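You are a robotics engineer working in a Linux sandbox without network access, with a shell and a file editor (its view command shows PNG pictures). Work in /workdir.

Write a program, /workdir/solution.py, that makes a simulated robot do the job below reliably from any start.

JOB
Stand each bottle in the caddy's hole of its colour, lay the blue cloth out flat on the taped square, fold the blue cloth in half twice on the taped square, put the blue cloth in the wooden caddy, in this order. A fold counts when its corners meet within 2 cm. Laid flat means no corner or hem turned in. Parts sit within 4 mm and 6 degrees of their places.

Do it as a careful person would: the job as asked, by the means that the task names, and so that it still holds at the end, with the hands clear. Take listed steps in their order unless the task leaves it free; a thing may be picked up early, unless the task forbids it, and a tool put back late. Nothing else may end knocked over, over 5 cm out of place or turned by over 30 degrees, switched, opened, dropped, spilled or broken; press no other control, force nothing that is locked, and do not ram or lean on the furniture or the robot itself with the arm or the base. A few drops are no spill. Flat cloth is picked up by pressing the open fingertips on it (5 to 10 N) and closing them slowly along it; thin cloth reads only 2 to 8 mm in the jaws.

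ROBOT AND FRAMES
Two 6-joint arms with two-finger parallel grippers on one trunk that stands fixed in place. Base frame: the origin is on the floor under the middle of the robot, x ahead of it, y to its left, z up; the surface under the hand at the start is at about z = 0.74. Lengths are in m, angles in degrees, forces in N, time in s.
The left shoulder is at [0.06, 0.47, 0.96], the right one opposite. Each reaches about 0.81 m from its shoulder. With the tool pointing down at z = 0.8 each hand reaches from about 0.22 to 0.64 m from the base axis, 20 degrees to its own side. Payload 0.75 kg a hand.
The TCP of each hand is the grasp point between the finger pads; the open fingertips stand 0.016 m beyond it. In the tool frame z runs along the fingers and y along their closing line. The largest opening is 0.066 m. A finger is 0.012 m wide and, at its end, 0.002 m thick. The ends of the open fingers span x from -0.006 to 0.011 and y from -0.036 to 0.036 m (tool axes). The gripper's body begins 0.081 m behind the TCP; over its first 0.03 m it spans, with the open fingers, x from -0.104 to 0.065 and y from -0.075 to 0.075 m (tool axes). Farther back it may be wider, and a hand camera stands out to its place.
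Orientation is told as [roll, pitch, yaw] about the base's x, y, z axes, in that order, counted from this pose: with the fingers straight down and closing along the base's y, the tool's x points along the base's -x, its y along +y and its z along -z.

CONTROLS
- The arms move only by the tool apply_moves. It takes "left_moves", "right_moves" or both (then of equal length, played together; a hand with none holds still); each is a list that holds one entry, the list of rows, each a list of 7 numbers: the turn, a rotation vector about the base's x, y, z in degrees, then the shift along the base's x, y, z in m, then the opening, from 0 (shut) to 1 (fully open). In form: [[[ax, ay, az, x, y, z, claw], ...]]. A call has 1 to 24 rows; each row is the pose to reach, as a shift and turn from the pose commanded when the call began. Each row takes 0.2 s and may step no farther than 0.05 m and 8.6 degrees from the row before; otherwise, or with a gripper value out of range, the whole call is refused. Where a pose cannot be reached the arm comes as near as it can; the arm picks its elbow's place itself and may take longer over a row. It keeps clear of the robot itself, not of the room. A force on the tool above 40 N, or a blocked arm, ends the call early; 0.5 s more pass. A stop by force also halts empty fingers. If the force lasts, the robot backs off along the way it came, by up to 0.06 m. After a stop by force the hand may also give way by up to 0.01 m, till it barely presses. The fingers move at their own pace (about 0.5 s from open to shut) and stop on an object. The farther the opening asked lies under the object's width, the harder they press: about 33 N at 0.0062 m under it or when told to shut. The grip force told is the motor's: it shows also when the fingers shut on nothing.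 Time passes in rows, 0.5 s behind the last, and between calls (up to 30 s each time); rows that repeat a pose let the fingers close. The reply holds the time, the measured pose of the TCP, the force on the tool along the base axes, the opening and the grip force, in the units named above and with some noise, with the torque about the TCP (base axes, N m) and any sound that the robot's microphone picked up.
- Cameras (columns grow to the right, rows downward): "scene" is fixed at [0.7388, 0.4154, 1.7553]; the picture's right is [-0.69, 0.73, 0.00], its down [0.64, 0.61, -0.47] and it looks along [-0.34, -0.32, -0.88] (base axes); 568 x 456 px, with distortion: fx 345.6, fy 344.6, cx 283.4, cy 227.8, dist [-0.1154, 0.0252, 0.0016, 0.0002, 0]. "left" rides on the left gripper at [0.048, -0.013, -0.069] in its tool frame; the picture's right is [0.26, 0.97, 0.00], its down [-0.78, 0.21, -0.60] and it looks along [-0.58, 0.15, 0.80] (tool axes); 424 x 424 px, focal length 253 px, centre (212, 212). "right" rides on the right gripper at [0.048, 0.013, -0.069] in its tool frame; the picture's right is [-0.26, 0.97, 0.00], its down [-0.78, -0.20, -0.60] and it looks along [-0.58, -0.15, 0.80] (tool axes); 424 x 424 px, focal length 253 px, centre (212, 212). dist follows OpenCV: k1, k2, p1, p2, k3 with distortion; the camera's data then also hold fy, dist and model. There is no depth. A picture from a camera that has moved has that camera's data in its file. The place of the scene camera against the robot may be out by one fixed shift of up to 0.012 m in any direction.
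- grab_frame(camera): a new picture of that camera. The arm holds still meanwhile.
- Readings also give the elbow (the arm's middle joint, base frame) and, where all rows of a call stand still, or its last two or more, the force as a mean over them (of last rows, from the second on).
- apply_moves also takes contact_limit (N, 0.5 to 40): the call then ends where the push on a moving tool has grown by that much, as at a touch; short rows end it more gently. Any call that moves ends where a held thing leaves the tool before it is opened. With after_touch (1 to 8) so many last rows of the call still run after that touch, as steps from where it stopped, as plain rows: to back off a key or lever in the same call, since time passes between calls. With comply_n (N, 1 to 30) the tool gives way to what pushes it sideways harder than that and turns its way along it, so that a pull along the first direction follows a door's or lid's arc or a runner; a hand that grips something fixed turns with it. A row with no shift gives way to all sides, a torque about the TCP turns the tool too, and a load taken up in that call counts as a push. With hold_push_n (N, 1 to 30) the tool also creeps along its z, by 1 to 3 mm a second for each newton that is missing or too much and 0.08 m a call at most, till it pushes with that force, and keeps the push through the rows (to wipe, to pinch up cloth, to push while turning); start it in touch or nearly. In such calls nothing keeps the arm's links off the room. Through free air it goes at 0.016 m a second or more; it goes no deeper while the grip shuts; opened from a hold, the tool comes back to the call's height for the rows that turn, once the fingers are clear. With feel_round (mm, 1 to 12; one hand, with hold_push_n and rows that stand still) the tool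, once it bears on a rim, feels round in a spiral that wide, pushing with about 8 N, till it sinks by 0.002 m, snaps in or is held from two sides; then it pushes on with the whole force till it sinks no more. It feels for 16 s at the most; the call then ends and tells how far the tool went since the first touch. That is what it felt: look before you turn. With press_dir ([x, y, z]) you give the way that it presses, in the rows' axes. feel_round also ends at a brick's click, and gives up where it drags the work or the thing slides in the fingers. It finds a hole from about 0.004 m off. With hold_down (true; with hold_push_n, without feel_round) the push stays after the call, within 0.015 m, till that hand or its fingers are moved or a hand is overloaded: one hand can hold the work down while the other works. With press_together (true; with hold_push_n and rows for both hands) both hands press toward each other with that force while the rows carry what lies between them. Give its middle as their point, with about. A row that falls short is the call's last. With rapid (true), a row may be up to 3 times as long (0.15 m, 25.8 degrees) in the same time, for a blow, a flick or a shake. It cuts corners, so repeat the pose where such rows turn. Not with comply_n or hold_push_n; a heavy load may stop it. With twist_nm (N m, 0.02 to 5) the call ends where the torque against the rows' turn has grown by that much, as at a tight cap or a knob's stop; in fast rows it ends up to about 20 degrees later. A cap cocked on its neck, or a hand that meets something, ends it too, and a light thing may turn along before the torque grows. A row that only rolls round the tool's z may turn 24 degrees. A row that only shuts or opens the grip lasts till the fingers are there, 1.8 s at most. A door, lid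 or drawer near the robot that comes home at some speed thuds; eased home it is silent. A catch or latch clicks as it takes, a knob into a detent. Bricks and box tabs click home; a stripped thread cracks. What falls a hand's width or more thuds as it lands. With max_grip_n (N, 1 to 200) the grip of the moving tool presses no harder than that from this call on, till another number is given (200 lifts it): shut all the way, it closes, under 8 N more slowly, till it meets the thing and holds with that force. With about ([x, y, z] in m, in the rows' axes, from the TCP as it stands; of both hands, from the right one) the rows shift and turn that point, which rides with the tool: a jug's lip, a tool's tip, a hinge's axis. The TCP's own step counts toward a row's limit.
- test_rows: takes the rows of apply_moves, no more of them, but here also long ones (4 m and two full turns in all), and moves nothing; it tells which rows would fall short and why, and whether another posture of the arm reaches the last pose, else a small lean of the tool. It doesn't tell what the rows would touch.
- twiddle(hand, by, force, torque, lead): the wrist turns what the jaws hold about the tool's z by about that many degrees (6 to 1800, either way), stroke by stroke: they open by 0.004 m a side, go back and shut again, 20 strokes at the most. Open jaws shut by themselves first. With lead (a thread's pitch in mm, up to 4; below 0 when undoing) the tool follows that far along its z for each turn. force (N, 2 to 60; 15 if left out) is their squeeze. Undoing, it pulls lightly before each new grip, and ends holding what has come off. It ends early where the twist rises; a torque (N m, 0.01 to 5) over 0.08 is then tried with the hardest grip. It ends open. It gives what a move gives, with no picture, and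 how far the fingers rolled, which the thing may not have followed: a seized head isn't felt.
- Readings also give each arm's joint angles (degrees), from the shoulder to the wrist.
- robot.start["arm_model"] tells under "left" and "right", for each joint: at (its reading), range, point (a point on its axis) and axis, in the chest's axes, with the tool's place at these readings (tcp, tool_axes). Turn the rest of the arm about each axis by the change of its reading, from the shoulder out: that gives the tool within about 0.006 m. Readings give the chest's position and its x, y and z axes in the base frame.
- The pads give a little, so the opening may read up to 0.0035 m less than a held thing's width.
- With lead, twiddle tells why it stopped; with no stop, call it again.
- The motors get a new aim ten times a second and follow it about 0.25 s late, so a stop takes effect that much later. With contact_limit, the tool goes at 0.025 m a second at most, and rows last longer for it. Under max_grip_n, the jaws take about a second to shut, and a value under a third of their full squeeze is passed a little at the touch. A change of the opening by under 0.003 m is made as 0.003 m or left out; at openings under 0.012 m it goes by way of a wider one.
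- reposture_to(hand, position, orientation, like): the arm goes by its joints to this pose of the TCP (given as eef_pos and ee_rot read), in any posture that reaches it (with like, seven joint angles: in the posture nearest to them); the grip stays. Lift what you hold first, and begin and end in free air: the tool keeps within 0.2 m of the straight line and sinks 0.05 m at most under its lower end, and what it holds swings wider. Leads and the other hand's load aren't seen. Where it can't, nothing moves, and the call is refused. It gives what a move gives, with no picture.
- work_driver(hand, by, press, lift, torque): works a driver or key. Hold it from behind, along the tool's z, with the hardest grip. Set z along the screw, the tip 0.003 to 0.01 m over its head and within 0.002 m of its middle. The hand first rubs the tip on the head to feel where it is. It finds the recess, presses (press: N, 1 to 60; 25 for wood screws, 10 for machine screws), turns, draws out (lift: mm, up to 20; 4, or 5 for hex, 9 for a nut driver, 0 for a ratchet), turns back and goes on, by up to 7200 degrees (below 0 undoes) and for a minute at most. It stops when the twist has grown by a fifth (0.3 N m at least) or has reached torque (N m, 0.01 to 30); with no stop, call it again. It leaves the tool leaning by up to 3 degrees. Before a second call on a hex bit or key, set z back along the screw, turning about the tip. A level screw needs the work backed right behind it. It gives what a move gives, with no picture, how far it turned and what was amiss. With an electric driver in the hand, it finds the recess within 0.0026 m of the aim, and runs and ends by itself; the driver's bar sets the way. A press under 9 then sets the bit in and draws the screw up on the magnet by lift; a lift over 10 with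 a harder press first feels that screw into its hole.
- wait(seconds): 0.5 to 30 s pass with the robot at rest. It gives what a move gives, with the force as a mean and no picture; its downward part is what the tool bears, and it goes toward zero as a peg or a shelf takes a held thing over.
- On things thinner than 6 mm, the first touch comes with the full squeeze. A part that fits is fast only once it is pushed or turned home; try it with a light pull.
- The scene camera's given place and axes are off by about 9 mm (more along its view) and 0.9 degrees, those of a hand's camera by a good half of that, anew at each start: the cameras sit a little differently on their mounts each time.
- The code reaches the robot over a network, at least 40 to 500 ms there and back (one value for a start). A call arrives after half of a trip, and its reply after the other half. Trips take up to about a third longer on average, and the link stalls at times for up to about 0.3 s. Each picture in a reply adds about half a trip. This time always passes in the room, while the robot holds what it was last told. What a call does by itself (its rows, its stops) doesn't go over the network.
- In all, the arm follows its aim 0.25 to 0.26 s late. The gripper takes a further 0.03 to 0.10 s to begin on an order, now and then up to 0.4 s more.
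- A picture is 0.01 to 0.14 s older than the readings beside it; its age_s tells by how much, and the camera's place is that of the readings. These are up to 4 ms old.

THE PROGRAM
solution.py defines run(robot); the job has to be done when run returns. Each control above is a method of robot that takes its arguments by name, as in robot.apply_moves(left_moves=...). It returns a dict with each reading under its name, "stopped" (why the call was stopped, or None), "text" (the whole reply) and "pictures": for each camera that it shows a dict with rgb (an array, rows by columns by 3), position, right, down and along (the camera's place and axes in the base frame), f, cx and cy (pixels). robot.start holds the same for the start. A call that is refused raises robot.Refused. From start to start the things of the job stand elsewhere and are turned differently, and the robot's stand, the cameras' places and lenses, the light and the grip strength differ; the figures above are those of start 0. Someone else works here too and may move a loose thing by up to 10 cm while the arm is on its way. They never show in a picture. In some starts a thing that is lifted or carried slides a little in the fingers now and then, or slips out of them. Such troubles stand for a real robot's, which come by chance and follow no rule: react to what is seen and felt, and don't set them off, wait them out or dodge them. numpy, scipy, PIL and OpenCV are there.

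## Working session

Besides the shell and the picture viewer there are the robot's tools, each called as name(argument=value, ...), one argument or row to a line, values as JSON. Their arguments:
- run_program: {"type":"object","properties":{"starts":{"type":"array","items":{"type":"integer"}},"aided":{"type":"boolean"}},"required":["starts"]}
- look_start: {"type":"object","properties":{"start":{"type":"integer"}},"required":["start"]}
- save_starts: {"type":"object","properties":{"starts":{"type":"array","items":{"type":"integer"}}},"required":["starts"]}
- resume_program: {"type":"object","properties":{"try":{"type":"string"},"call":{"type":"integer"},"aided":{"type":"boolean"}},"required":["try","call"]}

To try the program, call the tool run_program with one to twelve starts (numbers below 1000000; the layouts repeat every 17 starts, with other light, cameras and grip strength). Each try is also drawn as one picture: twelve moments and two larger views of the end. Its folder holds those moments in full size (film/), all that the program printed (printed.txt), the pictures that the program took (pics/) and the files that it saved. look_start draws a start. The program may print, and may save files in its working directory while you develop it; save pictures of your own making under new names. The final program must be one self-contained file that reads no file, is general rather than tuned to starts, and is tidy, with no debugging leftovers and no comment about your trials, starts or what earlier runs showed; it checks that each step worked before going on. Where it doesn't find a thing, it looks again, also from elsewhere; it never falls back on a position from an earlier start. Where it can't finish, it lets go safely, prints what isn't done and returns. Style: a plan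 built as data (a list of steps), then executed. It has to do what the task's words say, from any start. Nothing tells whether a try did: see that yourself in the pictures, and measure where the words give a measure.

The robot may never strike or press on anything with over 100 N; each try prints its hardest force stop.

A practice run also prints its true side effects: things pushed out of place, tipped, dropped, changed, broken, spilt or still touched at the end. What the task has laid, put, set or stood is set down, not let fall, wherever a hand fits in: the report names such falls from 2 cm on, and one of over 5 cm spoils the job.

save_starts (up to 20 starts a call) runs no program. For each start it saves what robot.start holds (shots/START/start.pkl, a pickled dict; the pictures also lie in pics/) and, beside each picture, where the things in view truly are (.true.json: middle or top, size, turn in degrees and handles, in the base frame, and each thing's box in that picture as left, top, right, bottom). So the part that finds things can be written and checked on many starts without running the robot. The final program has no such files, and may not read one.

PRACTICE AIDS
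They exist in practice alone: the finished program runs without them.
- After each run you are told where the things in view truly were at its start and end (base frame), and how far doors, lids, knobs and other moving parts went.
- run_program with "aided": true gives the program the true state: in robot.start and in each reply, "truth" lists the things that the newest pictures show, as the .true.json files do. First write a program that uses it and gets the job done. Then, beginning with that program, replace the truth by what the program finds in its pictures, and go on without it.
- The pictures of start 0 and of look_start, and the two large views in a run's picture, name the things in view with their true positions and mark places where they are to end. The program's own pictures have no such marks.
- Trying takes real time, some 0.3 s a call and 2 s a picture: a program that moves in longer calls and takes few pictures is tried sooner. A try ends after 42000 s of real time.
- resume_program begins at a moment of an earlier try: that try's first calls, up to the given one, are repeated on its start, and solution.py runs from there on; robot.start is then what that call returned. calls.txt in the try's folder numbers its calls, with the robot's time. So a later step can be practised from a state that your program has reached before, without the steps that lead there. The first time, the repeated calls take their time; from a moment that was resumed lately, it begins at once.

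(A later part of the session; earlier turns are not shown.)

```bash
cd /workdir/dev; sed -n 1,360p m1_core.py
```

```text
from functools import cached_property
from itertools import combinations, permutations, product

import cv2
import numpy as np
from scipy.ndimage import gaussian_filter1d, minimum_filter1d, uniform_filter1d
from scipy.optimize import brentq, least_squares, linear_sum_assignment
from scipy.spatial.distance import cdist
from scipy.spatial.transform import Rotation

cv2.setNumThreads(1)

HANDS = ("left", "right")
SIDE = {"left": 1, "right": -1}
OTHER = {"left": "right", "right": "left"}
TABLE = 0.74
UP = np.array([0.0, 0.0, 1.0])

# The gripper. Poses in this program are those of the point midway between the fingertips.
JAW = 0.066
TIP = np.array([0.004, 0.0, 0.016])
TIP_CORNERS = np.array([[x, y, 0.0158] for y in (-0.033, 0.033) for x in (0.009, -0.0014)])
POINTING_DOWN = np.diag([-1.0, 1.0, -1.0])

# The joints: dead band by friction and sag (degrees), stiffness (N m a degree).
JOINTS = [0, 1, 3, 4, 5, 6]
FRICTION = np.array([0.15, 0.85, 0.45, 0.13, 0.25, 0.2])
SAG = np.array([0.0, -1.1, 0.0, 0.0, -0.3, 0.0])
STIFFNESS = np.array([4.0, 4.0, 6.0, 3.0, 4.0, 2.0])
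FRICTION_FORCE = 3.0
# How far the wrist may go from the shoulder, and how far the elbow stays bent (degrees).
SPAN, LEAST_BEND = 0.597, 17.0

# The taped square: half the distance between the tapes' middles along x and y, and the tape's width.
SQUARE_HALF = np.array([0.16, 0.18])
TAPE = 0.02


class Trouble(Exception):
    """A step cannot be finished."""


# ---------------------------------------------------------------- geometry

def unit(v):
    v = np.asarray(v, float)
    return v / (np.linalg.norm(v, axis=-1, keepdims=True) + 1e-12)


def dist(a, b):
    return float(np.linalg.norm(np.asarray(a, float) - b))


def at(xy, height=0.0):
    """The point that high above a place on the table."""
    xy = np.asarray(xy, float)[..., :2]
    return np.concatenate([xy, np.full(xy.shape[:-1] + (1,), TABLE + height)], -1)


def heading(v):
    return float(np.degrees(np.arctan2(v[1], v[0])))


def along(degrees):
    return np.array([np.cos(np.radians(degrees)), np.sin(np.radians(degrees))])


def wrap(degrees, period=360.0):
    return (degrees + period / 2) % period - period / 2


def exp_rot(vector):
    return Rotation.from_rotvec(vector).as_matrix()


def log_rot(matrix):
    return Rotation.from_matrix(matrix).as_rotvec()


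def turn_between(a, b):
    return float(np.degrees(np.linalg.norm(log_rot(a @ b.T))))


def tool(yaw=0.0, lean=0.0, roll=0.0):
    """Fingers down and closing across the heading yaw, their tips swung forward by lean."""
    return Rotation.from_euler("xyz", [roll, -lean, yaw], degrees=True).as_matrix() @ POINTING_DOWN


def swing_and_yaw(R):
    """A hand's axes as a tilt (a rotation vector) of the upright hand with some heading."""
    axis = np.cross(-UP, R[:, 2])
    swing = unit(axis) * np.arctan2(np.linalg.norm(axis), -R[2, 2])
    return swing, heading(exp_rot(-swing) @ R[:, 1]) - 90


def hand_shape(p, R, opening=JAW):
    """Points on the fingers, the camera, the body and the wrist of a hand."""
    fingers = [(x * (0.0085 + 0.15 * h), y * (opening / 2 + thick), h) for h in np.arange(0, 0.09, 0.02)
               for x in (-1, 1) for y in (-1, 1) for thick in (0, 0.003 + 0.5 * h)]
    camera = product((0.03, 0.05, 0.07), (-0.03, 0, 0.03), (0.068,))
    body = product(np.linspace(-0.108, 0.061, 7), np.linspace(-0.075, 0.075, 7), (0.097, 0.127))
    wrist = product((-0.05, 0, 0.05), (-0.05, 0, 0.05), (0.16, 0.19, 0.22, 0.25))
    return p + (np.array([*fingers, *camera, *body, *wrist]) * [1, 1, -1]) @ R.T


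# ---------------------------------------------------------------- cameras

class View:
    """A picture with its camera's place p and axes R."""

    def __init__(self, picture):
        self.rgb = np.ascontiguousarray(picture["rgb"][..., :3])
        self.p = np.array(picture["position"], float)
        axes = np.array([picture["right"], picture["down"], picture["along"]], float)
        self.R = Rotation.from_matrix(axes.T).as_matrix()
        self.focal = np.array([picture["f"], picture.get("fy", picture["f"])], float)
        self.centre = np.array([picture["cx"], picture["cy"]], float) - 0.5
        self.lens = None if picture.get("dist") is None else np.array(picture["dist"], float)
        self.log = np.log(cv2.GaussianBlur(self.rgb.astype(np.float32), (0, 0), 0.7) + 4)
        self.clear = np.ones(self.rgb.shape[:2], np.float32)

    @cached_property
    def grey(self):
        """The colour of the bare table, as a logarithm."""
        pixels = np.stack(np.meshgrid(*[np.arange(2, size, 5.0) for size in self.rgb.shape[1::-1]]), -1).reshape(-1, 2)
        places, shades = self.hit(pixels), read_pixels(self.log, pixels)
        bare = ((read_pixels(self.clear, pixels) > 0.99) & (np.ptp(shades, axis=1) < 0.4)
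                & (places[:, 0] > -SQUARE_HALF[0] - 0.03) & (np.linalg.norm(places - self.p * [1, 1, 0] - TABLE * UP, axis=1) < 0.4))
        return np.median(shades[bare], 0) if bare.sum() > 50 else np.full(3, np.median(shades))

    def project(self, points):
        local = (np.asarray(points, float) - self.p) @ self.R
        xy = local[..., :2] / np.maximum(local[..., 2:], 1e-3)
        if self.lens is not None:
            k1, k2, p1, p2, k3 = self.lens
            x, y = xy[..., 0], xy[..., 1]
            r2 = np.minimum(x * x + y * y, 2.0)
            k = 1 + r2 * (k1 + r2 * (k2 + r2 * k3))
            xy = np.stack([x * k + 2 * p1 * x * y + p2 * (r2 + 2 * x * x),
                           y * k + p1 * (r2 + 2 * y * y) + 2 * p2 * x * y], -1)
        return xy * self.focal + self.centre

    def rays(self, pixels):
        xy = (np.asarray(pixels, float) - self.centre) / self.focal
        if self.lens is not None:
            xy = cv2.undistortPoints(xy.reshape(-1, 1, 2), np.eye(3), self.lens).reshape(xy.shape)
        return np.concatenate([xy, np.ones_like(xy[..., :1])], -1) @ self.R.T

    def hit(self, pixels, height=0.0):
        """Where the pixels' rays meet the level that high above the table."""
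        rays = self.rays(pixels)
        return self.p + rays * ((TABLE + height - self.p[2]) / np.minimum(rays[..., 2:], -1e-3))

    def sample(self, image, points):
        """The image's values at points in space; zero outside it."""
        return read_pixels(image, self.project(points))


def read_pixels(image, pixels):
    flat = np.clip(pixels, -9, 9999).astype(np.float32).reshape(-1, 2)
    grid = np.resize(flat, (-(-len(flat) // 1024), 1024, 2))
    values = cv2.remap(image, grid, None, cv2.INTER_LINEAR).reshape((-1,) + image.shape[2:])
    return values[:len(flat)].reshape(pixels.shape[:-1] + image.shape[2:])


def edge_offsets(profiles, offsets):
    """Where each profile rises most steeply, and how steeply."""
    slope = np.maximum(gaussian_filter1d(profiles, 1.5, axis=-1, order=1, mode="nearest"), 0)
    peak = slope.max(-1, keepdims=True)
    near = np.abs(np.arange(slope.shape[-1]) - slope.argmax(-1)[..., None]) <= 6
    weight = np.maximum(slope - 0.5 * peak, 0) * near + 1e-9
    return (weight * offsets).sum(-1) / weight.sum(-1), peak[..., 0]


def fit_line(points):
    """The line (nx, ny, c) with nx x + ny y + c = 0 through most of the points."""
    points = np.asarray(points, np.float32)
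    dx, dy, x, y = cv2.fitLine(points, cv2.DIST_L1, 0, 1e-5, 1e-4).ravel().astype(float)
    return np.array([-dy, dx, dy * x - dx * y])


def crossing(a, b):
    point = np.cross(a, b)
    return point[:2] / (point[2] if abs(point[2]) > 1e-9 else 1e-9)


def find_fingertips(view, side, expected):
    """The four corners of the open fingertips in a hand camera's picture, or None."""
    grey = view.log.mean(2)
    corners = []
    for finger, edge_headings in enumerate(((174, 118), (29, 78))):
        first, second = expected[2 * finger:2 * finger + 2]
        before, after = (along(h) * [side, 1] * 40 for h in edge_headings)
        outline = np.array([first + before, first, second, second + after])
        ways = unit(np.diff(outline, axis=0))
        outward = ways[:, ::-1] * [1, -1] * side * (1 - 2 * finger)
        shares = np.linspace(0.2, 0.8, 12)[:, None]
        spots = outline[:-1, None] + np.diff(outline, axis=0)[:, None] * shares
        shifts = np.stack(np.meshgrid(*[np.arange(-40, 41, 1.5)] * 2), -1).reshape(-1, 1, 1, 2)
        contrast = (read_pixels(grey, spots + shifts + 3 * outward[:, None])
                    - read_pixels(grey, spots + shifts - 3 * outward[:, None]))
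        score = np.clip(contrast, -0.6, 0.6).mean((1, 2))
        if score.max() < 0.25:
            return None
        spots = spots + shifts[score.argmax()]
        offsets = np.arange(-5, 5.1, 0.4)
        across = read_pixels(np.exp(grey), spots[:, :, None] + offsets[:, None] * outward[:, None, None])
        edges = spots + edge_offsets(across, offsets)[0][..., None] * outward[:, None]
        lines = [fit_line(edge) for edge in edges]
        corners += [crossing(lines[0], lines[1]), crossing(lines[1], lines[2])]
    return np.array(corners)


def tape_likeness(view):
    """Per pixel: how yellow, how bright, whether seen."""
    warm = (view.log[..., 0] + view.log[..., 1]) / 2
    return np.dstack([warm - view.log[..., 2], warm, view.clear])


def band_score(middle, one_side, other_side):
    """Above 0.4 where a band is brighter and yellower than the like ground on both its sides."""
    rise = np.minimum(middle - one_side, middle - other_side)
    unlike = np.abs(one_side - other_side)
    score = np.minimum(rise[..., 0] / 0.15, rise[..., 1] / 0.2) - unlike[..., 1] - 2 * unlike[..., 0]
    return np.where(np.minimum(one_side[..., 2], other_side[..., 2]) > 0.99, score, -1.0)


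def square_sides(step):
    """For each side of the square: the axis across it, its sign, and points along its middle."""
    for axis in (0, 1):
        for sign in (-1, 1):
            run = np.arange(0.025 - SQUARE_HALF[1 - axis], SQUARE_HALF[1 - axis] - 0.024, step)
            points = np.zeros((len(run), 2))
            points[:, axis], points[:, 1 - axis] = sign * SQUARE_HALF[axis], run
            yield axis, sign, points


def search_square(view):
    """The centre and heading of the taped square wherever it shows best in a view, or None."""
    cell = 0.004
    xs, ys = np.arange(0.0, 1.0, cell), np.arange(-0.6, 0.6, cell)
    plan = cv2.blur(view.sample(tape_likeness(view), at(np.stack(np.meshgrid(xs, ys, indexing="ij"), -1))), (2, 2))
    bands = [band_score(plan, np.roll(plan, 5, a), np.roll(plan, -5, a)) > 0.4 for a in (0, 1)]
    bands = [cv2.GaussianBlur(b.astype(np.float32), (0, 0), 2) for b in bands]
    best = (0.35, None)
    for yaw in np.arange(-24, 25, 2.0):
        votes = 0
        for axis, _, points in square_sides(0.02):
            shifts = np.round(points @ [along(yaw), along(yaw + 90)] / cell).astype(int)
            votes = votes + np.sqrt(np.mean([np.roll(bands[axis], -s, (0, 1)) for s in shifts], 0)) / 4
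        i, j = np.unravel_index(votes.argmax(), votes.shape)
        if votes[i, j] > best[0]:
            best = (votes[i, j], (np.array([xs[i], ys[j]]), yaw))
    return best[1]


def tape_edges(view, features, reach):
    """Rows (u, v, axis, coordinate): pixels on the tape's edges and where they belong."""
    offsets = np.arange(-reach - TAPE, reach + TAPE, 0.001)
    width, flank = 20, 16
    rows = []
    for axis, sign, points in square_sides(0.008):
        across = np.eye(2)[axis]
        strips = view.sample(features, at(points[:, None] + offsets[:, None] * across))
        ground = uniform_filter1d(strips, 6, axis=1)
        score = band_score(uniform_filter1d(strips, 12, axis=1), np.roll(ground, flank, 1), np.roll(ground, -flank, 1))
        score[:, :width] = score[:, -width:] = -1
        for i in np.flatnonzero(score.max(1) > 0.4):
            for edge in (-1, 1):
                span = score[i].argmax() + edge * np.arange(flank, 2, -1)
                offset = edge_offsets(strips[i, span, :2].sum(1), offsets[span])[0]
                pixel = view.project(at(points[i] + offset * across))
                rows.append([*pixel, axis, sign * SQUARE_HALF[axis] + edge * TAPE / 2])
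    return np.array(rows).reshape(-1, 4)


def register(view, shift_doubt, turn_doubt):
    """Corrects the view's camera pose by the tape; gives the fit's information matrix, or None."""
    p, R = view.p, view.R
    features = tape_likeness(view)
    doubt = np.repeat([shift_doubt, turn_doubt], 3)
    change = np.zeros(6)
    stages = ((0.05, 0.008), (0.025, 0.003), (0.008, 0.001))

    def misfit(x, rows, scale):
        view.p, view.R = p + x[:3], exp_rot(x[3:]) @ R
        errors = view.hit(rows[:, :2])[np.arange(len(rows)), rows[:, 2].astype(int)] - rows[:, 3]
        return np.r_[errors, x / doubt * scale]

    for reach, scale in stages[0 if turn_doubt > 0.03 else 1:]:
        rows = tape_edges(view, features, reach)
        if len(rows) < 30:
            view.p, view.R = p, R
            return None
        fit = least_squares(misfit, change, loss="cauchy", f_scale=scale, args=(rows, scale))
        change = fit.x
        good = np.abs(misfit(change, rows, scale)[:-6]) < 0.002
    if good.mean() < 0.8:
        view.p, view.R = p, R
        return None
    slopes = fit.jac[:-6][good] / 0.0015
    return slopes.T @ slopes


# ---------------------------------------------------------------- arms

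class Calibration:
    """What the pictures tell of the robot's stand and of each arm's errors.

    Positions in this program are told from the middle of the taped square, x away from the robot.
    """

    # Joint offsets (6), a shift of the whole arm (3), shift (3) and turn (3) of the camera on its mount.
    ARM_DOUBT = np.r_[np.radians([1.2, 0.6, 0.8, 3.0, 2.5, 2.5]), 0.005, 0.005, 0.003, [0.004] * 3, [0.006] * 3]

    def __init__(self):
        doubt = np.r_[self.ARM_DOUBT, self.ARM_DOUBT, 0.04, 0.04, 0.07]
        self.errors, self.evidence, self.information = np.zeros(33), np.zeros(33), np.diag(doubt ** -2.0)
        self.rough_stand = np.zeros(3)

    def stand(self):
        """The place and axes of the robot's base."""
        x, y, yaw = self.rough_stand + self.errors[30:]
        return np.array([x, y, 0.0]), exp_rot(yaw * UP)

    def state(self):
        return self.errors, self.evidence, self.information

    def take(self, misfit, weight):
        """Takes in a measurement whose misfit depends on the errors."""
        evidence, information = self.evidence, self.information
        for _ in range(3):
            errors, base = self.errors, misfit()
            slopes = []
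            for step in np.eye(33) * 1e-5:
                self.errors = errors + step
                slopes.append((misfit() - base) / 1e-5)
            slopes = np.array(slopes)
            self.information = information + slopes @ weight @ slopes.T
            self.evidence = evidence + slopes @ weight @ (errors @ slopes - base)
            self.errors = np.linalg.solve(self.information, self.evidence)


class Arm:
    """One arm: its kinematics and what it was last told."""

    def __init__(self, name, start, calibration):
        self.name, self.side, self.calibration = name, SIDE[name], calibration
        self.share = slice(0, 15) if name == "left" else slice(15, 30)
        model = start["arm_model"][name]
        origin, axes = np.array(start["chest position"]), np.array(start["chest axes"])
        self.zero = np.array(model["at"])[JOINTS]
        self.limits = np.array(model["range"], float)[JOINTS].T
        self.limits[0, 2] = LEAST_BEND
        self.pivots = origin + np.array(model["point"])[JOINTS] @ axes
        self.axes = unit(np.array(model["axis"])[JOINTS] @ axes)
        self.home = (origin + np.array(model["tcp"]) @ axes,
                     Rotation.from_matrix((np.array(model["tool_axes"]) @ axes).T).as_matrix())
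        self.wrist = -TIP - UP * ((self.home[0] - self.pivots[4]) @ self.home[1][:, 2])
        self.mount_known, self.calibrations = False, 0
```

```bash
cd /workdir/dev; sed -n 360,680p m1_core.py
```

```text
        self.mount_known, self.calibrations = False, 0
        self.q = self.zero.copy()
        self.read(start)
        view = View(start["pictures"][name])
        p, R = self.forward(self.q)[:2]
        self.mount = ((view.p - p) @ R, R.T @ view.R)
        self.claw = min(1.0, self.opening / JAW)
        self.resume()

    @property
    def errors(self):
        return self.calibration.errors[self.share]

    @property
    def shoulder(self):
        origin, axes = self.calibration.stand()
        return origin + axes @ self.pivots[1]

    def forward(self, q):
        """The TCP's place, axes and Jacobian as the motors tell them."""
        turns = exp_rot(self.axes * np.radians(q - self.zero)[:, None])
        R, shift, pivots, axes = np.eye(3), np.zeros(3), [], []
        for turn, pivot, axis in zip(turns, self.pivots, self.axes):
            pivots.append(R @ pivot + shift)
            axes.append(R @ axis)
            R = R @ turn
            shift = pivots[-1] - R @ pivot
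        p = R @ self.home[0] + shift
        return p, R @ self.home[1], np.vstack([np.cross(axes, p - np.array(pivots)).T, np.array(axes).T])

    def inverse(self, p, R, q):
        """Joint angles near q for that TCP pose, and by how much they miss it."""
        weight = np.array([1, 1, 1, 0.2, 0.2, 0.2])
        for _ in range(40):
            p_now, R_now, jacobian = self.forward(q)
            miss = np.r_[p - p_now, log_rot(R @ R_now.T)] * weight
            if np.linalg.norm(miss) < 1e-4:
                break
            jacobian = jacobian * weight[:, None]
            step = np.degrees(np.linalg.solve(jacobian.T @ jacobian + 2e-5 * np.eye(6), jacobian.T @ miss))
            q = np.clip(q + step * min(1.0, 15 / np.abs(step).max()), *self.limits)
        return q, float(np.linalg.norm(miss))

    def true_tcp(self, q):
        p, R = self.forward(q + np.degrees(self.errors[:6]))[:2]
        origin, axes = self.calibration.stand()
        return origin + axes @ (p + self.errors[6:9]), axes @ R

    def pose(self, q=None):
        """Where the fingertips truly are."""
        p, R = self.true_tcp(self.q if q is None else q)
        return p + R @ TIP, R

    def solve(self, p, R, q=None):
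        """The motor readings (near q) that bring the fingertips to that pose, and by how much they miss it."""
        facing, offsets = self.facing(p), np.degrees(self.errors[:6])
        usual = np.array([-self.side * facing, 30, 75, 0, 70, self.side * wrap(swing_and_yaw(R)[1] - facing)])
        origin, axes = self.calibration.stand()
        goal = (p - R @ TIP - origin) @ axes - self.errors[6:9], axes.T @ R
        best = self.inverse(*goal, usual if q is None else q + offsets)
        if q is not None and best[1] > 0.003:
            best = min(best, self.inverse(*goal, usual), key=lambda found: found[1])
        return best[0] - offsets, best[1]

    def overreach(self, p, R):
        return dist(p + R @ self.wrist, self.shoulder) - SPAN

    def eased(self, p, R):
        """The axes R, tilted outward just as far as the arm's length needs."""
        across = np.r_[along(self.facing(p) - 90), 0]

        def excess(angle):
            return self.overreach(p, exp_rot(across * angle) @ R)

        if excess(0.0) <= 0:
            return R
        return exp_rot(across * (brentq(excess, 0.0, 1.0, xtol=1e-4) if excess(1.0) < 0 else 1.0)) @ R

    def facing(self, p):
        return heading(np.asarray(p)[:2] - self.shoulder[:2])

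    def yaw_of(self, p, R):
        """The hand's heading, counted so that it never passes the wrist's end."""
        return self.facing(p) + wrap(swing_and_yaw(R)[1] - self.facing(p))

    def reaches(self, p, R):
        """Whether the pose is reached clear of the joints' ends and of the stretched postures."""
        if self.overreach(p, R) > -0.004:
            return False
        q, miss = self.solve(p, R)
        margin = np.array([5, 4, 4, 5, 4, 10])
        return miss < 0.001 and q[4] > 12 and (q > self.limits[0] + margin).all() and (q < self.limits[1] - margin).all()

    def read(self, reply):
        turn = Rotation.from_euler("xyz", reply[self.name + "_ee_rot"], degrees=True).as_matrix()
        rounded = np.array(reply[self.name + "_joint angles"])[JOINTS]
        q, miss = self.inverse(np.array(reply[self.name + "_eef_pos"]), turn @ POINTING_DOWN, rounded)
        self.q = q if np.abs(q - rounded).max() < 1.0 else rounded
        self.opening = reply[self.name + "_opening"]
        self.force = np.array(reply[self.name + "_force"])

    def resume(self):
        """Takes the present posture as the one that was asked for."""
        self.wanted, self.drag, self.push = self.q.copy(), np.zeros(6), np.zeros(3)
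        self.told = self.forward(self.q + SAG)[:2]
        self.aim = self.pose()

    def order(self, p, R, push):
        """The TCP pose to command for a fingertip pose, allowing for sag, friction and a push."""
        q = self.solve(p, self.eased(p, R), self.wanted)[0]
        self.drag = np.clip(self.drag + (q - self.wanted) / 0.08, -1, 1)
        self.wanted, self.aim, self.push = q, (p, R), push
        give = self.forward(q)[2][:3].T @ push / STIFFNESS
        return self.forward(np.clip(q + SAG + FRICTION * self.drag + give, *(self.limits + [[0.5], [-0.5]])))[:2]

    def learn_offset(self):
        """In free air, what the arm is off by shows where its command truly lies."""
        found = self.wanted + 0.9 * (self.q - self.wanted)
        (p, R), (p_wanted, R_wanted) = self.forward(found)[:2], self.forward(self.wanted)[:2]
        self.told, self.wanted = (self.told[0] + p - p_wanted, R @ R_wanted.T @ self.told[1]), found

    def camera(self, q):
        p, R = self.true_tcp(q)
        return p + R @ (self.mount[0] + self.errors[9:12]), R @ exp_rot(self.errors[12:]) @ self.mount[1]

    def posture_of(self, view):
        R = view.R @ self.mount[1].T
        return self.inverse(view.p - R @ self.mount[0], R, self.q)[0]

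    def tips_in_picture(self, view, points=TIP_CORNERS):
        local = (points * [1, self.side, 1] - self.mount[0] - self.errors[9:12]) @ exp_rot(self.errors[12:]) @ self.mount[1]
        return local[:, :2] / local[:, 2:] * view.focal + view.centre


def between(a, b, shares, turn=None):
    """Waypoints (p, R, claw, push) on the straight way from a to b; the hand turns the short way or by turn."""
    (swing, yaw), (last_swing, last_yaw) = swing_and_yaw(a[1]), swing_and_yaw(b[1])
    turn = wrap(last_yaw - yaw) if turn is None else turn
    return [(a[0] + (b[0] - a[0]) * s, exp_rot(swing + (last_swing - swing) * s) @ tool(yaw + turn * s),
             a[2] + (b[2] - a[2]) * s, a[3] + (b[3] - a[3]) * s) for s in shares]


def to(p=None, R=None, claw=None, press=0.0):
    """A goal for one hand; what is left out stays as it is. press: its push on the table, in N."""
    return None if p is None else np.asarray(p, float), R, claw, -press * UP


def leg(step=0.042, rows=1, **goals):
    """A straight stretch for the named hands, in at least that many rows of at most that step."""
    return goals, step, rows


class Rig:
    """The robot with both its arms and its cameras."""

    def __init__(self, robot):
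        self.robot = robot
        self.calibration = Calibration()
        self.arms = {hand: Arm(hand, robot.start, self.calibration) for hand in HANDS}
        self.square_found = False

    def route(self, legs):
        hands = [hand for hand in HANDS if any(hand in goals for goals, _, _ in legs)]
        now = {h: (*self.arms[h].aim, self.arms[h].claw, self.arms[h].push) for h in hands}
        paths = {h: [] for h in hands}
        for goals, step, rows in legs:
            ends = {h: tuple(old if new is None else new for old, new in zip(now[h], goals.get(h, now[h])))
                    for h in hands}
            turns = {h: self.arms[h].yaw_of(*ends[h][:2]) - self.arms[h].yaw_of(*now[h][:2]) for h in hands}
            for h in hands:
                angle = max(abs(turns[h]), turn_between(ends[h][1], now[h][1]))
                rows = max(rows, dist(ends[h][0], now[h][0]) / step, angle / 7.4)
            rows = int(np.ceil(rows))
            for h in hands:
                paths[h] += between(now[h], ends[h], np.arange(1, rows + 1) / rows, turns[h])
            now = ends
        return paths

    def commands(self, paths):
        """Rows {hand: (p, R, claw, 0)} of commanded poses, none farther apart than a row may step."""
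        rows = [{h: (*self.arms[h].told, self.arms[h].claw, 0) for h in paths}]
        for waypoints in zip(*paths.values()):
            last = rows[-1]
            row = {h: (*self.arms[h].order(p, R, push), claw, 0) for h, (p, R, claw, push) in zip(paths, waypoints)}
            parts = max(max(dist(row[h][0], last[h][0]) / 0.0495, turn_between(row[h][1], last[h][1]) / 8.55) for h in row)
            parts = max(1, int(np.ceil(parts)))
            pieces = {h: between(last[h], row[h], np.arange(1, parts + 1) / parts) for h in row}
            rows += [{h: pieces[h][k] for h in row} for k in range(parts)]
        return rows[1:]

    def move(self, *legs, free=True, **options):
        """Plays the legs; tells whether they ran to their end. free: the hands end in free air."""
        paths = self.route(legs)
        rows = self.commands(paths)
        for first in range(0, len(rows), 24):
            part = rows[first:first + 24]
            moves = {}
            for hand in paths:
                p0, R0 = self.arms[hand].told
                moves[hand + "_moves"] = [[[*np.degrees(log_rot(R @ R0.T)).tolist(), *(p - p0).tolist(),
                                            float(np.clip(claw, 0, 1))] for p, R, claw, _ in (row[hand] for row in part)]]
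            reply = self.robot.apply_moves(**moves, **options)
            for arm in self.arms.values():
                arm.read(reply)
            for hand in paths:
                p, R, self.arms[hand].claw, _ = part[-1][hand]
                self.arms[hand].told = (p, R)
            if reply["stopped"]:
                for hand in paths:
                    self.arms[hand].resume()
                return False
        for hand in paths:
            if free and not self.arms[hand].push.any():
                self.arms[hand].learn_offset()
        return True

    def settle(self, hands, tolerance=0.002, upright=0.004):
        """Works off what the hands still miss their aim by."""
        for _ in range(4):
            misses = {h: self.arms[h].pose()[0] - self.arms[h].aim[0] for h in hands}
            say("      settle", {h: np.round(m * 1000, 1).tolist() for h, m in misses.items()})  #dev
            off = [h for h, miss in misses.items() if np.hypot(*miss[:2]) > tolerance or abs(miss[2]) > upright]
            if not off:
                return
            self.move(leg(**{h: to() for h in off}))

    def feel(self, hand, **options):
        """Lets the hand seek by touch from where it is."""
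        arm = self.arms[hand]
        reply = self.robot.apply_moves(**{hand + "_moves": [[[0.0] * 6 + [float(arm.claw)]] * 3]}, **options)
        for each in self.arms.values():
            each.read(reply)
        arm.resume()

    def press(self, hands, force):
        """Presses the fingertips down from just over the table; gives for each hand the push to ask for."""
        asked = dict.fromkeys(hands, force)
        for _ in range(4):
            self.move(leg(rows=2, **{h: to(press=asked[h]) for h in hands}), leg(**{h: to(press=asked[h]) for h in hands}))
            lacking = {h: force + FRICTION_FORCE - self.arms[h].force[2] for h in hands}
            say("press", asked, {h: (self.arms[h].force.tolist(), round(self.arms[h].pose()[0][2] - TABLE, 4)) for h in hands})  #dev
            if all(-5 < lack < 2 for lack in lacking.values()):
                break
            asked = {h: float(np.clip(asked[h] + 0.8 * lacking[h], 1, 2.5 * force)) for h in hands}
        return asked

    def look(self, camera):
        """A new picture, its camera's pose corrected as well as is known."""
        view = View(self.robot.grab_frame(camera=camera)["pictures"][camera])
        if camera == "scene":
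            origin, axes = self.calibration.stand()
            view.p, view.R = origin + axes @ view.p, axes @ view.R
            if self.square_found:
                register(view, 0.03, 0.04)
            return view
        arm = self.arms[camera]
        q = arm.posture_of(view)
        if not arm.mount_known and arm.opening > JAW - 0.001:
            self.calibrate_mount(arm, view)
        view.clear = self.clear_of_fingers(arm, view)
        view.p, view.R = arm.camera(q)
        if self.square_found:
            arm.calibrations += self.calibrate_arm(arm, view, q)
        view.tool = arm.pose(q)
        return view

    def find_square(self, camera):
        """Looks for the taped square, from whose middle all positions are told from then on."""
        found = search_square(self.look(camera))
        if found:
            centre, yaw = found
            self.calibration.rough_stand = np.array([-centre @ along(yaw), -centre @ along(yaw + 90), -np.radians(yaw)])
            self.square_found = True
            for arm in self.arms.values():
                arm.aim = arm.pose(arm.wanted)
        return self.square_found

    def calibrate_mount(self, arm, view):
        """The open fingertips in the picture tell how the camera sits on the hand."""
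        tips = find_fingertips(view, arm.side, arm.tips_in_picture(view))
        if tips is None:
            return
        fit, before = self.calibration, self.calibration.state()
        fit.take(lambda: (arm.tips_in_picture(view) - tips).ravel(), np.eye(8))
        arm.mount_known = np.abs(arm.tips_in_picture(view) - tips).max() < 2.5
        if not arm.mount_known:
            fit.errors, fit.evidence, fit.information = before

    def calibrate_arm(self, arm, view, q):
        """The tape in the picture tells where the hand truly is; gives whether it showed well enough."""
        doubt = np.diag(np.linalg.inv(self.calibration.information))[arm.share]
        information = register(view, *((0.02, 0.08) if doubt[3:5].sum() > np.radians(1.5) ** 2 else (0.004, 0.012)))
        if information is None:
            return False
        scatter = np.diag(np.repeat([0.0007, 0.002], 3) ** 2)

        def misfit():
            p, R = arm.camera(q)
            return np.r_[p - view.p, log_rot(R @ view.R.T)]

        self.calibration.take(misfit, information @ np.linalg.inv(np.eye(6) + scatter @ information))
        trust = np.linalg.inv(scatter)
        change = np.linalg.solve(information + trust, trust @ misfit())
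        view.p, view.R = view.p + change[:3], exp_rot(change[3:]) @ view.R
        return True

    @staticmethod
    def clear_of_fingers(arm, view):
        """One where the hand's own fingers do not hide the view."""
        clear = np.ones(view.rgb.shape[:2], np.float32)
        for sign in (-1, 1):
            inner = arm.opening / 2 - 0.001
            section = [(0.011, 0.003, 0.017), (-0.003, 0.003, 0.017), (0.021, 0.022, -0.024), (-0.016, 0.02, -0.06)]
            points = np.array([[x, sign * (inner + y), z] for x, thick, z in section for y in (0, thick)]
                              + [[0.024, sign * (inner + 0.05), -0.03], [-0.016, sign * (inner + 0.05), -0.06]])
            hull = cv2.convexHull(np.round(arm.tips_in_picture(view, points)).astype(np.int32))
            cv2.fillConvexPoly(clear, hull, 0)
        return clear
```

```bash
cd /workdir/dev; cat m2_see_bottles.py m4_bottles.py
```

```text
# ---------------------------------------------------------------- seeing the bottles and the caddy

COLOURS = ("white", "violet", "teal", "black")
BOTTLE_RADIUS, SHOULDER = 0.017, 0.066
CAP_RADIUS, CAP_FOOT, CAP_TOP, BOTTLE_HEIGHT = 0.0105, 0.074, 0.086, 0.108
RIM, CADDY_FLOOR = 0.032, 0.005
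RING_RADIUS, HOLE_PITCH = 0.0235, 0.0557
CADDY_OFFSET, CADDY_HALF = 0.0825, 0.118
TRAY_OFFSET, TRAY_HALF = 0.1105, np.array([0.0845, 0.113])
COMPASS = np.array([along(angle) for angle in range(0, 360, 15)])


def grid(centre, reach, step):
    run = np.arange(-reach, reach + step / 2, step)
    return np.asarray(centre, float)[:2] + np.stack(np.meshgrid(run, run, indexing="ij"), -1).reshape(-1, 2)


def peaks(places, scores, least, apart):
    """The best scoring places, no two of them nearer than apart."""
    found, scores = [], scores.copy()
    while scores.max() > least and len(found) < 12:
        found.append(places[scores.argmax()])
        scores[np.linalg.norm(places - found[-1], axis=1) < apart] = -9
    return found


def climb(score, place, steps):
    """The place near by that scores best, and its score."""
    for step in steps:
        places = grid(place, 3 * step, step)
        scores = score(places)
        place = places[scores.argmax()]
    return place, scores.max()


def colour_misfits(shade):
    """How unlike each of COLOURS a shade is, given as its logarithm against white."""
    red, green, blue = shade
    tint = np.array([(red + blue) / 2 - green, blue - red])
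    light = np.mean(shade)
    return np.array([np.hypot(*tint) + max(0.0, -0.45 - light),
                     2 * max(0.0, 0.25 - tint[0]) + max(0.0, 0.05 - tint[1]),
                     2 * max(0.0, tint[0] + 0.15) + max(0.0, 0.3 - tint[1]),
                     np.hypot(*tint) + max(0.0, light + 1.0)])


def drum_outline(view, places, radius, low, high):
    """Points on the outline of upright drums as the camera sees them, and their outward directions."""
    away = unit(places - view.p[:2])[:, None]
    ways = COMPASS[:, :1] * away + COMPASS[:, 1:] * away[..., ::-1] * [-1, 1]
    top = ((places[:, None] - view.p[:2]) * ways).sum(-1) + radius > 0
    shares = np.linspace(0.1, 0.9, 4)
    ways = np.concatenate([ways, np.repeat(ways[:, [6, 18]], len(shares), 1)], 1)
    heights = np.concatenate([top, np.broadcast_to(np.tile(shares, 2), (len(places), 2 * len(shares)))], 1)
    points = at(places[:, None] + radius * ways)
    points[..., 2] += low + (high - low) * heights
    return points, np.concatenate([ways, 0 * ways[..., :1]], -1)


def edge_strength(view, points, ways, gap, full):
    """Summed over the seen points: the contrast across an outline, 1 where it reaches full; and their number."""
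    image = np.dstack([view.log, view.clear])
    inner, outer = view.sample(image, points - gap * ways), view.sample(image, points + gap * ways)
    seen = np.minimum(inner[..., 3], outer[..., 3]) > 0.99
    return (np.tanh(np.abs(inner - outer)[..., :3].max(-1) / full) * seen).sum(-1), seen.sum(-1)


def bottle_score(views, places, floor=0.0, gap=0.002, full=0.25):
    """From 0 to 1: how well the views show a bottle standing at each of the places."""
    edges, counted, bright, caps = 0, 0, 0, 0
    for view in views:
        points, ways = drum_outline(view, places, BOTTLE_RADIUS, floor if floor < 0.001 else RIM, floor + SHOULDER)
        strength, seen = edge_strength(view, points, ways, gap, full)
        edges, counted = edges + strength, counted + seen
        cap = view.sample(np.dstack([view.log.min(2), view.clear]), at(places[:, None] + 0.007 * COMPASS[::3], floor + CAP_TOP))
        seen = cap[..., 1] > 0.99
        bright = bright + (np.clip((cap[..., 0] - view.grey.min()) / 0.25, -1, 1) * seen).sum(-1)
        caps = caps + seen.sum(-1)
    return (edges / (counted + 6) + bright / (caps + 1)) / 2


def shows_cap(view, place, floor):
    """Whether the view shows a white cap there, shaded round its nozzle as no bare surface is."""
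    image = np.dstack([view.log, view.clear])
    top = view.sample(image, at(place + np.linspace(0.001, 0.0085, 5)[:, None, None] * COMPASS, floor + CAP_TOP))
    top = top[top[..., 3] > 0.99, :3]
    if len(top) < 60:
        return False
    red, green, blue = np.median(top, 0) - view.grey
    shading = np.ptp(np.percentile(top.mean(1), [3, 97]))
    return np.median(top[:, 2]) > np.log(235) or (blue > 0.05 and (red + green) / 2 - blue < 0.1 and shading > 0.07)


def bottle_shade(views, place, floor=0.0):
    """The colour of a bottle's body against that of its white cap."""
    shades = []
    for view in views:
        image = np.dstack([view.log, view.clear])
        cap = view.sample(image, at(place + 0.007 * COMPASS, floor + CAP_TOP))
        facing = COMPASS[COMPASS @ unit(view.p[:2] - place) > 0.3]
        body = view.sample(image, at(place + 0.015 * facing, floor + SHOULDER + 0.001))
        cap, body = cap[cap[:, 3] > 0.99], body[body[:, 3] > 0.99]
        if len(cap) > 8 and len(body) > 4 and shows_cap(view, place, floor):
            shades.append(np.median(body, 0)[:3] - np.median(cap, 0)[:3])
    return np.median(shades, 0) if shades else None


def find_bottles(views, centre, reach, colours, caddy):
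    """Colour: place, for the bottles of those colours that stand on the table near the centre."""
    places = grid(centre, reach, 0.004)
    places = places[(places[:, 0] > -SQUARE_HALF[0] - 0.05) & ~caddy.covers(places, 0.008)]
    rough = np.concatenate([bottle_score(views, part, 0.0, 0.004) for part in np.array_split(places, 1 + len(places) // 2000)])
    rated = []
    for place in peaks(places, rough, 0.5, 0.025):
        place, _ = climb(lambda near: bottle_score(views, near, 0.0, 0.0012, 0.6), place, (0.0015, 0.0004))
        score, shade = bottle_score(views, place[None])[0], bottle_shade(views, place)
        if shade is not None:
            misfits = colour_misfits(shade)
            rated.append((score - misfits.min() / 2, COLOURS[misfits.argmin()], place))
    say("  rated", [(round(float(s), 2), c, np.round(p, 3).tolist()) for s, c, p in sorted(rated, key=lambda e: -e[0])[:6]])  #dev
    found = {}
    for score, colour, place in sorted(rated, key=lambda entry: -entry[0]):
        if score > 0.62 and colour not in found and all(dist(place, other) > 0.03 for other in found.values()):
            found[colour] = place
    return {colour: place for colour, place in found.items() if colour in colours}


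def stands_in_hole(views, caddy, colour):
    """Whether the views show the bottle of that colour down in its hole."""
    place, score = climb(lambda near: bottle_score(views, near, CADDY_FLOOR), caddy.hole(colour), (0.0012,))
    shade = bottle_shade(views, place, CADDY_FLOOR)
    if score > 0.45: say("  in hole", colour, round(float(score), 2), shade is not None and colour_misfits(shade).round(2))  #dev
    return score > 0.65 and shade is not None and COLOURS[colour_misfits(shade).argmin()] == colour


def ring_score(views, places, gap=0.002, full=0.2):
    """From 0 to 1: how well the views show a ring with bare wood around it at each of the places."""
    total, counted = 0, 0
    for view in views:
        image = np.dstack([view.log[..., 0] - view.log[..., 2], view.clear])
        inner, outer = (view.sample(image, at(places[..., None, :] + (RING_RADIUS + s) * COMPASS, RIM)) for s in (-gap, gap))
        seen = np.minimum(inner[..., 1], outer[..., 1]) > 0.99
        total = total + (np.tanh((outer[..., 0] - inner[..., 0]) / full) * seen).sum(-1)
        counted = counted + seen.sum(-1)
    return total / (counted + 4)


class Caddy:
    """The caddy by the middle of its row of holes, the heading from there to its tray, and the holes' colours."""

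    def __init__(self, middle, yaw, colours=None):
        self.middle, self.yaw, self.colours = middle, yaw, colours
        self.row = (np.arange(4)[:, None] - 1.5) * HOLE_PITCH * along(yaw + 90)
        self.holes = middle + self.row
        self.tray = middle + TRAY_OFFSET * along(yaw)

    def hole(self, colour):
        return self.holes[self.colours.index(colour)]

    def local(self, places):
        """Places told from the middle of the row of holes, along and across the caddy."""
        return (places - self.middle) @ np.array([along(self.yaw), along(self.yaw + 90)]).T

    def covers(self, places, margin=0.0):
        return (np.abs(self.local(places) - [CADDY_OFFSET, 0]) < CADDY_HALF + margin).all(-1)

    def woodenness(self, views):
        """How much more of the caddy's ground plan looks like wood than of the table around it."""
        places = grid(self.middle + CADDY_OFFSET * along(self.yaw), CADDY_HALF + 0.04, 0.01)
        inside, wood, seen = self.covers(places), 0, 0
        for view in views:
            shades = view.sample(np.dstack([view.log - view.grey, view.clear]), at(places, RIM))
            seen = seen + (shades[:, 3] > 0.99)
            wood = wood + (shades[:, 3] > 0.99) * (shades[:, 0] - shades[:, 2] > 0.25)
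        return wood[inside].sum() / (seen[inside].sum() + 1) - wood[~inside].sum() / (seen[~inside].sum() + 1)

    def score(self, views, middles=None, gap=0.002, full=0.2):
        middles = self.middle[None] if middles is None else middles
        return np.sort(ring_score(views, middles[:, None] + self.row, gap, full), 1)[:, 1:].mean(1)

    def refined(self, views, steps=(0.0012, 0.0003), turns=(-0.6, -0.3, 0, 0.3, 0.6)):
        fits = []
        for yaw in self.yaw + np.array(turns):
            turned = Caddy(self.middle, yaw)
            fits.append((*climb(lambda near: turned.score(views, near, 0.001, 0.6), self.middle, steps), yaw))
        middle, _, yaw = max(fits, key=lambda fit: fit[1])
        return Caddy(middle, yaw, self.colours)

    def read_colours(self, views):
        shades = np.zeros((4, 3))
        for k, hole in enumerate(self.holes):
            ring = np.concatenate([view.sample(np.dstack([view.log - view.grey - 0.3, view.clear]),
                                               at(hole + (RING_RADIUS - 0.0025) * COMPASS, RIM)) for view in views])
            if (ring[:, 3] > 0.99).any():
                shades[k] = np.median(ring[ring[:, 3] > 0.99, :3], 0)
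        misfits = np.array([colour_misfits(shade) for shade in shades])
        self.colours = [COLOURS[k] for k in linear_sum_assignment(misfits)[1]]


def find_caddy(views, centre, reach):
    """The caddy, if the views show its rings near the centre."""
    places = grid(centre, reach, 0.003)
    rough = np.concatenate([ring_score(views, part, 0.003) for part in np.array_split(places, 1 + len(places) // 4000)])
    rings = [climb(lambda near: ring_score(views, near), ring, (0.001,))[0] for ring in peaks(places, rough, 0.35, 0.03)]
    guesses = []
    for first, second in permutations(rings, 2):
        steps = round(dist(first, second) / HOLE_PITCH)
        if 1 <= steps <= 3 and abs(dist(first, second) - steps * HOLE_PITCH) < 0.005:
            guesses += [Caddy(first + (1.5 - k) * HOLE_PITCH * unit(second - first), heading(second - first) - 90)
                        for k in range(4 - steps)]

    caddy = max(guesses, key=lambda guess: guess.score(views)[0] + 2 * guess.woodenness(views), default=None)
    if caddy is None or caddy.score(views)[0] < 0.35 or caddy.woodenness(views) < 0.5:
        return None
    caddy = caddy.refined(views, turns=np.arange(-1.5, 1.6, 0.5)).refined(views, (0.0003,))
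    caddy.read_colours(views)
    return caddy
# ---------------------------------------------------------------- handling the bottles

GRIP_HEIGHT, OVER_BOTTLES, CARRY = 0.046, 0.14, RIM + 0.016
BOTTLE_GRIP, WIDE_OF_BOTTLE = 12.0, 0.054
BOTTLE_BALLS = np.array([(0.018, 0.018), (0.038, 0.018), (0.058, 0.018), (0.08, 0.012), (0.103, 0.007)])
# Where the right hand goes to look over its side of the table: place, height and heading.
LOOKOUTS = (((-0.14, -0.32), 0.31, 25), ((-0.12, -0.52), 0.28, 60), ((-0.1, -0.2), 0.28, -30),
            ((0.0, -0.42), 0.3, 0), ((-0.1, -0.62), 0.3, 0), ((-0.05, -0.05), 0.3, 60))


def resting(hand):
    return to([-0.12, SIDE[hand] * 0.42, TABLE + 0.32], tool(-SIDE[hand] * 45), 1.0)


class Bottles:
    """The bottles and the caddy as last seen, and the right hand's work on them."""

    def __init__(self, rig):
        self.rig, self.arm = rig, rig.arms["right"]
        self.caddy, self.loose, self.stood = None, {}, set()

    def places(self, but=None):
        places = {**self.loose, **{colour: self.caddy.hole(colour) for colour in self.stood}}
        return np.array([place for colour, place in places.items() if colour != but]).reshape(-1, 2)

    def clearance(self, points, but=None):
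        """How far points in space stay from the bottles."""
        return min((float((cdist(points, at(place) + BOTTLE_BALLS[:, :1] * UP) - BOTTLE_BALLS[:, 1]).min())
                    for place in self.places(but)), default=1.0)

    def survey(self, lookouts=2):
        """Looks from more and more places till the caddy and every bottle are found."""
        views = []
        for place, height, yaw in LOOKOUTS:
            self.rig.move(leg(right=to(at(place, height), tool(yaw), 1.0)), leg(right=to()))
            views.append(self.rig.look("right"))
            if len(views) >= lookouts and self.understand(views):
                return
        raise Trouble("the caddy or a bottle is not to be seen")

    def understand(self, views):
        caddy = find_caddy(views, (-0.02, -0.36), 0.25)
        if caddy is None:
            say("no caddy")  #dev
            return False
        self.caddy = caddy
        self.stood = {colour for colour in COLOURS if stands_in_hole(views, caddy, colour)}
        self.loose = find_bottles(views, (-0.04, -0.38), 0.32, set(COLOURS) - self.stood, caddy)
        report_bottles(self)  #dev
        return len(self.stood) + len(self.loose) == len(COLOURS)

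    def best_yaw(self, place, floor, colour, liked):
        """The heading with which hand and camera keep best clear of the other bottles."""
        def merit(yaw):
            p, R = at(place, floor + GRIP_HEIGHT), tool(yaw)
            sight = np.linspace(p + R @ (self.arm.mount[0] - TIP), at(place - 0.025 * along(yaw), RIM), 6)
            room = self.clearance(np.vstack([hand_shape(p, R, WIDE_OF_BOTTLE), sight]), colour)
            return min(room, 0.016) - 2e-5 * abs(yaw - liked)

        return max(self.arm.facing(place) + np.arange(-150, 151, 10), key=merit)

    def close_in(self, colour):
        """Goes over a bottle and looks till it is right below the hand; gives whether it is."""
        for _ in range(3):
            place = self.loose[colour]
            yaw = self.best_yaw(place, 0.0, colour, self.arm.facing(place) + 40)
            self.rig.move(leg(right=to(at(place, OVER_BOTTLES), tool(yaw), 1.0)), leg(right=to()))
            seen = find_bottles([self.rig.look("right")], place, 0.12, set(self.loose), self.caddy)
            say("close", colour, round(yaw), {c: np.round((seen[c] - self.loose[c]) * 1000, 1).tolist() for c in seen}, "true", truth_of(colour, seen.get(colour)))  #dev
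            if colour not in seen:
                return False
            self.loose[colour] = seen[colour]
            if dist(seen[colour], place) < 0.012:
                return True
        return False

    def holds(self):
        return abs(self.arm.opening - 2 * BOTTLE_RADIUS) < 0.007

    def grasp(self, colour):
        """Takes hold of a bottle; gives its foot and its axis in the hand's frame, or None."""
        place = self.loose[colour]
        self.rig.move(leg(0.02, right=to(at(place, OVER_BOTTLES - 0.015), claw=WIDE_OF_BOTTLE / JAW)),
                      leg(0.025, right=to(at(place, GRIP_HEIGHT))))
        self.rig.settle(["right"], 0.0015)
        self.rig.move(leg(right=to(claw=0.0)), leg(rows=4, right=to()), max_grip_n=BOTTLE_GRIP)
        show(self.rig, "grasp", "right")  #dev
        if not self.holds():
            self.let_go()
            return None
        p, R = self.arm.pose()
        return (at(place) - p) @ R * [1, 0, 1], unit(UP @ R * [1, 0, 1])

    def let_go(self):
        self.rig.move(leg(rows=2, right=to(claw=WIDE_OF_BOTTLE / JAW)), leg(rows=2, right=to()),
                      leg(0.03, right=to(at(self.arm.aim[0], OVER_BOTTLES))))

    @staticmethod
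    def carrying(hold, place, height, yaw):
        """The hand's goal that has the held bottle upright with its foot that high over a place."""
        foot, axis = hold
        R = tool(yaw) @ exp_rot(np.cross(axis, -UP))
        return to(at(place, height) - R @ foot, R)

    def way(self, start, end, colour):
        """Places to pass on a low way that keeps clear of the other bottles, or None."""
        others = self.places(colour)

        def cost(via):
            track = np.vstack([np.linspace(start, via, 20), np.linspace(via, end, 20)])
            room = cdist(track, others).min() if len(others) else 1.0
            return dist(start, via) + dist(via, end) + 30 * max(0.0, 0.054 - room), room

        vias = [via for via in grid((start + end) / 2, 0.2, 0.02) if via[0] > -SQUARE_HALF[0] - 0.015]
        via = min(vias, key=cost)
        return [via, end] if cost(via)[1] > 2 * BOTTLE_RADIUS + 0.008 else None

    def carry(self, hold, colour, start, end, yaw):
        """Carries the held bottle as low as the way allows, to hang just over the caddy's top."""
        first_yaw = self.arm.yaw_of(*self.arm.aim)
        way = self.way(start, end, colour)
        height, way = (CARRY, way) if way else (BOTTLE_HEIGHT + 0.02, [end])
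        shares = np.cumsum(np.linalg.norm(np.diff([start, *way], axis=0), axis=1) + 1e-6)
        yaws = first_yaw + (yaw - first_yaw) * shares / shares[-1]
        self.rig.move(leg(0.02, right=self.carrying(hold, start, height, first_yaw)), leg(right=to()),
                      *(leg(0.025, right=self.carrying(hold, place, height, y)) for place, y in zip(way, yaws)),
                      leg(right=to()), leg(0.02, right=self.carrying(hold, end, RIM + 0.007, yaw)))

    def foot_height(self, hold):
        p, R = self.arm.pose()
        return (p + R @ hold[0])[2] - TABLE

    def insert(self, hold, hole, yaw):
        """Lowers the held bottle into the hole under it; gives whether it went in."""
        rig = self.rig
        for attempt in range(3):
            rig.settle(["right"], 0.002)
            view = rig.look("right")
            found, score = climb(lambda near: ring_score([view], near, 0.001, 0.4), hole, (0.002, 0.0006, 0.0002))
            say("ring", np.round((found - hole) * 1000, 1), round(float(score), 2), "op", self.arm.opening)  #dev
            if score < 0.3 or not self.holds():
                return False
            hole = found
            rig.move(leg(right=self.carrying(hold, hole, RIM + 0.004, yaw)))
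            rig.settle(["right"], 0.0006, 0.003)
            show(rig, "over hole", "right"); rig.look("right", "overhole")  #dev
            rig.move(leg(right=self.carrying(hold, hole, RIM + 0.002, yaw)),
                     leg(0.005, right=self.carrying(hold, hole, RIM - 0.012, yaw)), free=False)
            show(rig, "entered", "right")  #dev
            if self.foot_height(hold) > RIM - 0.006:
                rig.look("right", "stuck")  #dev
                rig.feel("right", hold_push_n=3.0, feel_round=5.0)
                show(rig, "felt", "right")  #dev
            if self.foot_height(hold) < RIM - 0.006:
                p = self.arm.pose()[0]
                rig.move(leg(0.008, right=to(p - UP * (self.foot_height(hold) - CADDY_FLOOR + 0.001))), free=False)
                show(rig, "down", "right")  #dev
                return True
            rig.move(leg(0.01, right=self.carrying(hold, hole, RIM + 0.007, yaw)))
        return False

    def move_to_hole(self, colour):
        hold = self.close_in(colour) and self.grasp(colour)
        if not hold:
            return
        start, hole = self.loose[colour], self.caddy.hole(colour)
        first_yaw, yaw = self.arm.yaw_of(*self.arm.aim), self.best_yaw(hole, CADDY_FLOOR, colour, 90)
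        self.carry(hold, colour, start, hole, yaw)
        if not self.insert(hold, hole, yaw) and self.holds():
            self.carry(hold, colour, hole, start, first_yaw)
            self.rig.move(leg(0.012, right=self.carrying(hold, start, -0.001, first_yaw)), free=False)
        self.let_go()

    def stand_all(self):
        self.survey()
        for _ in range(3 * len(COLOURS)):
            if not self.loose:
                return
            self.move_to_hole(max(self.loose, key=lambda colour: self.caddy.hole(colour)[1]))
            self.survey(1)
        raise Trouble("a bottle does not go into its hole")
```

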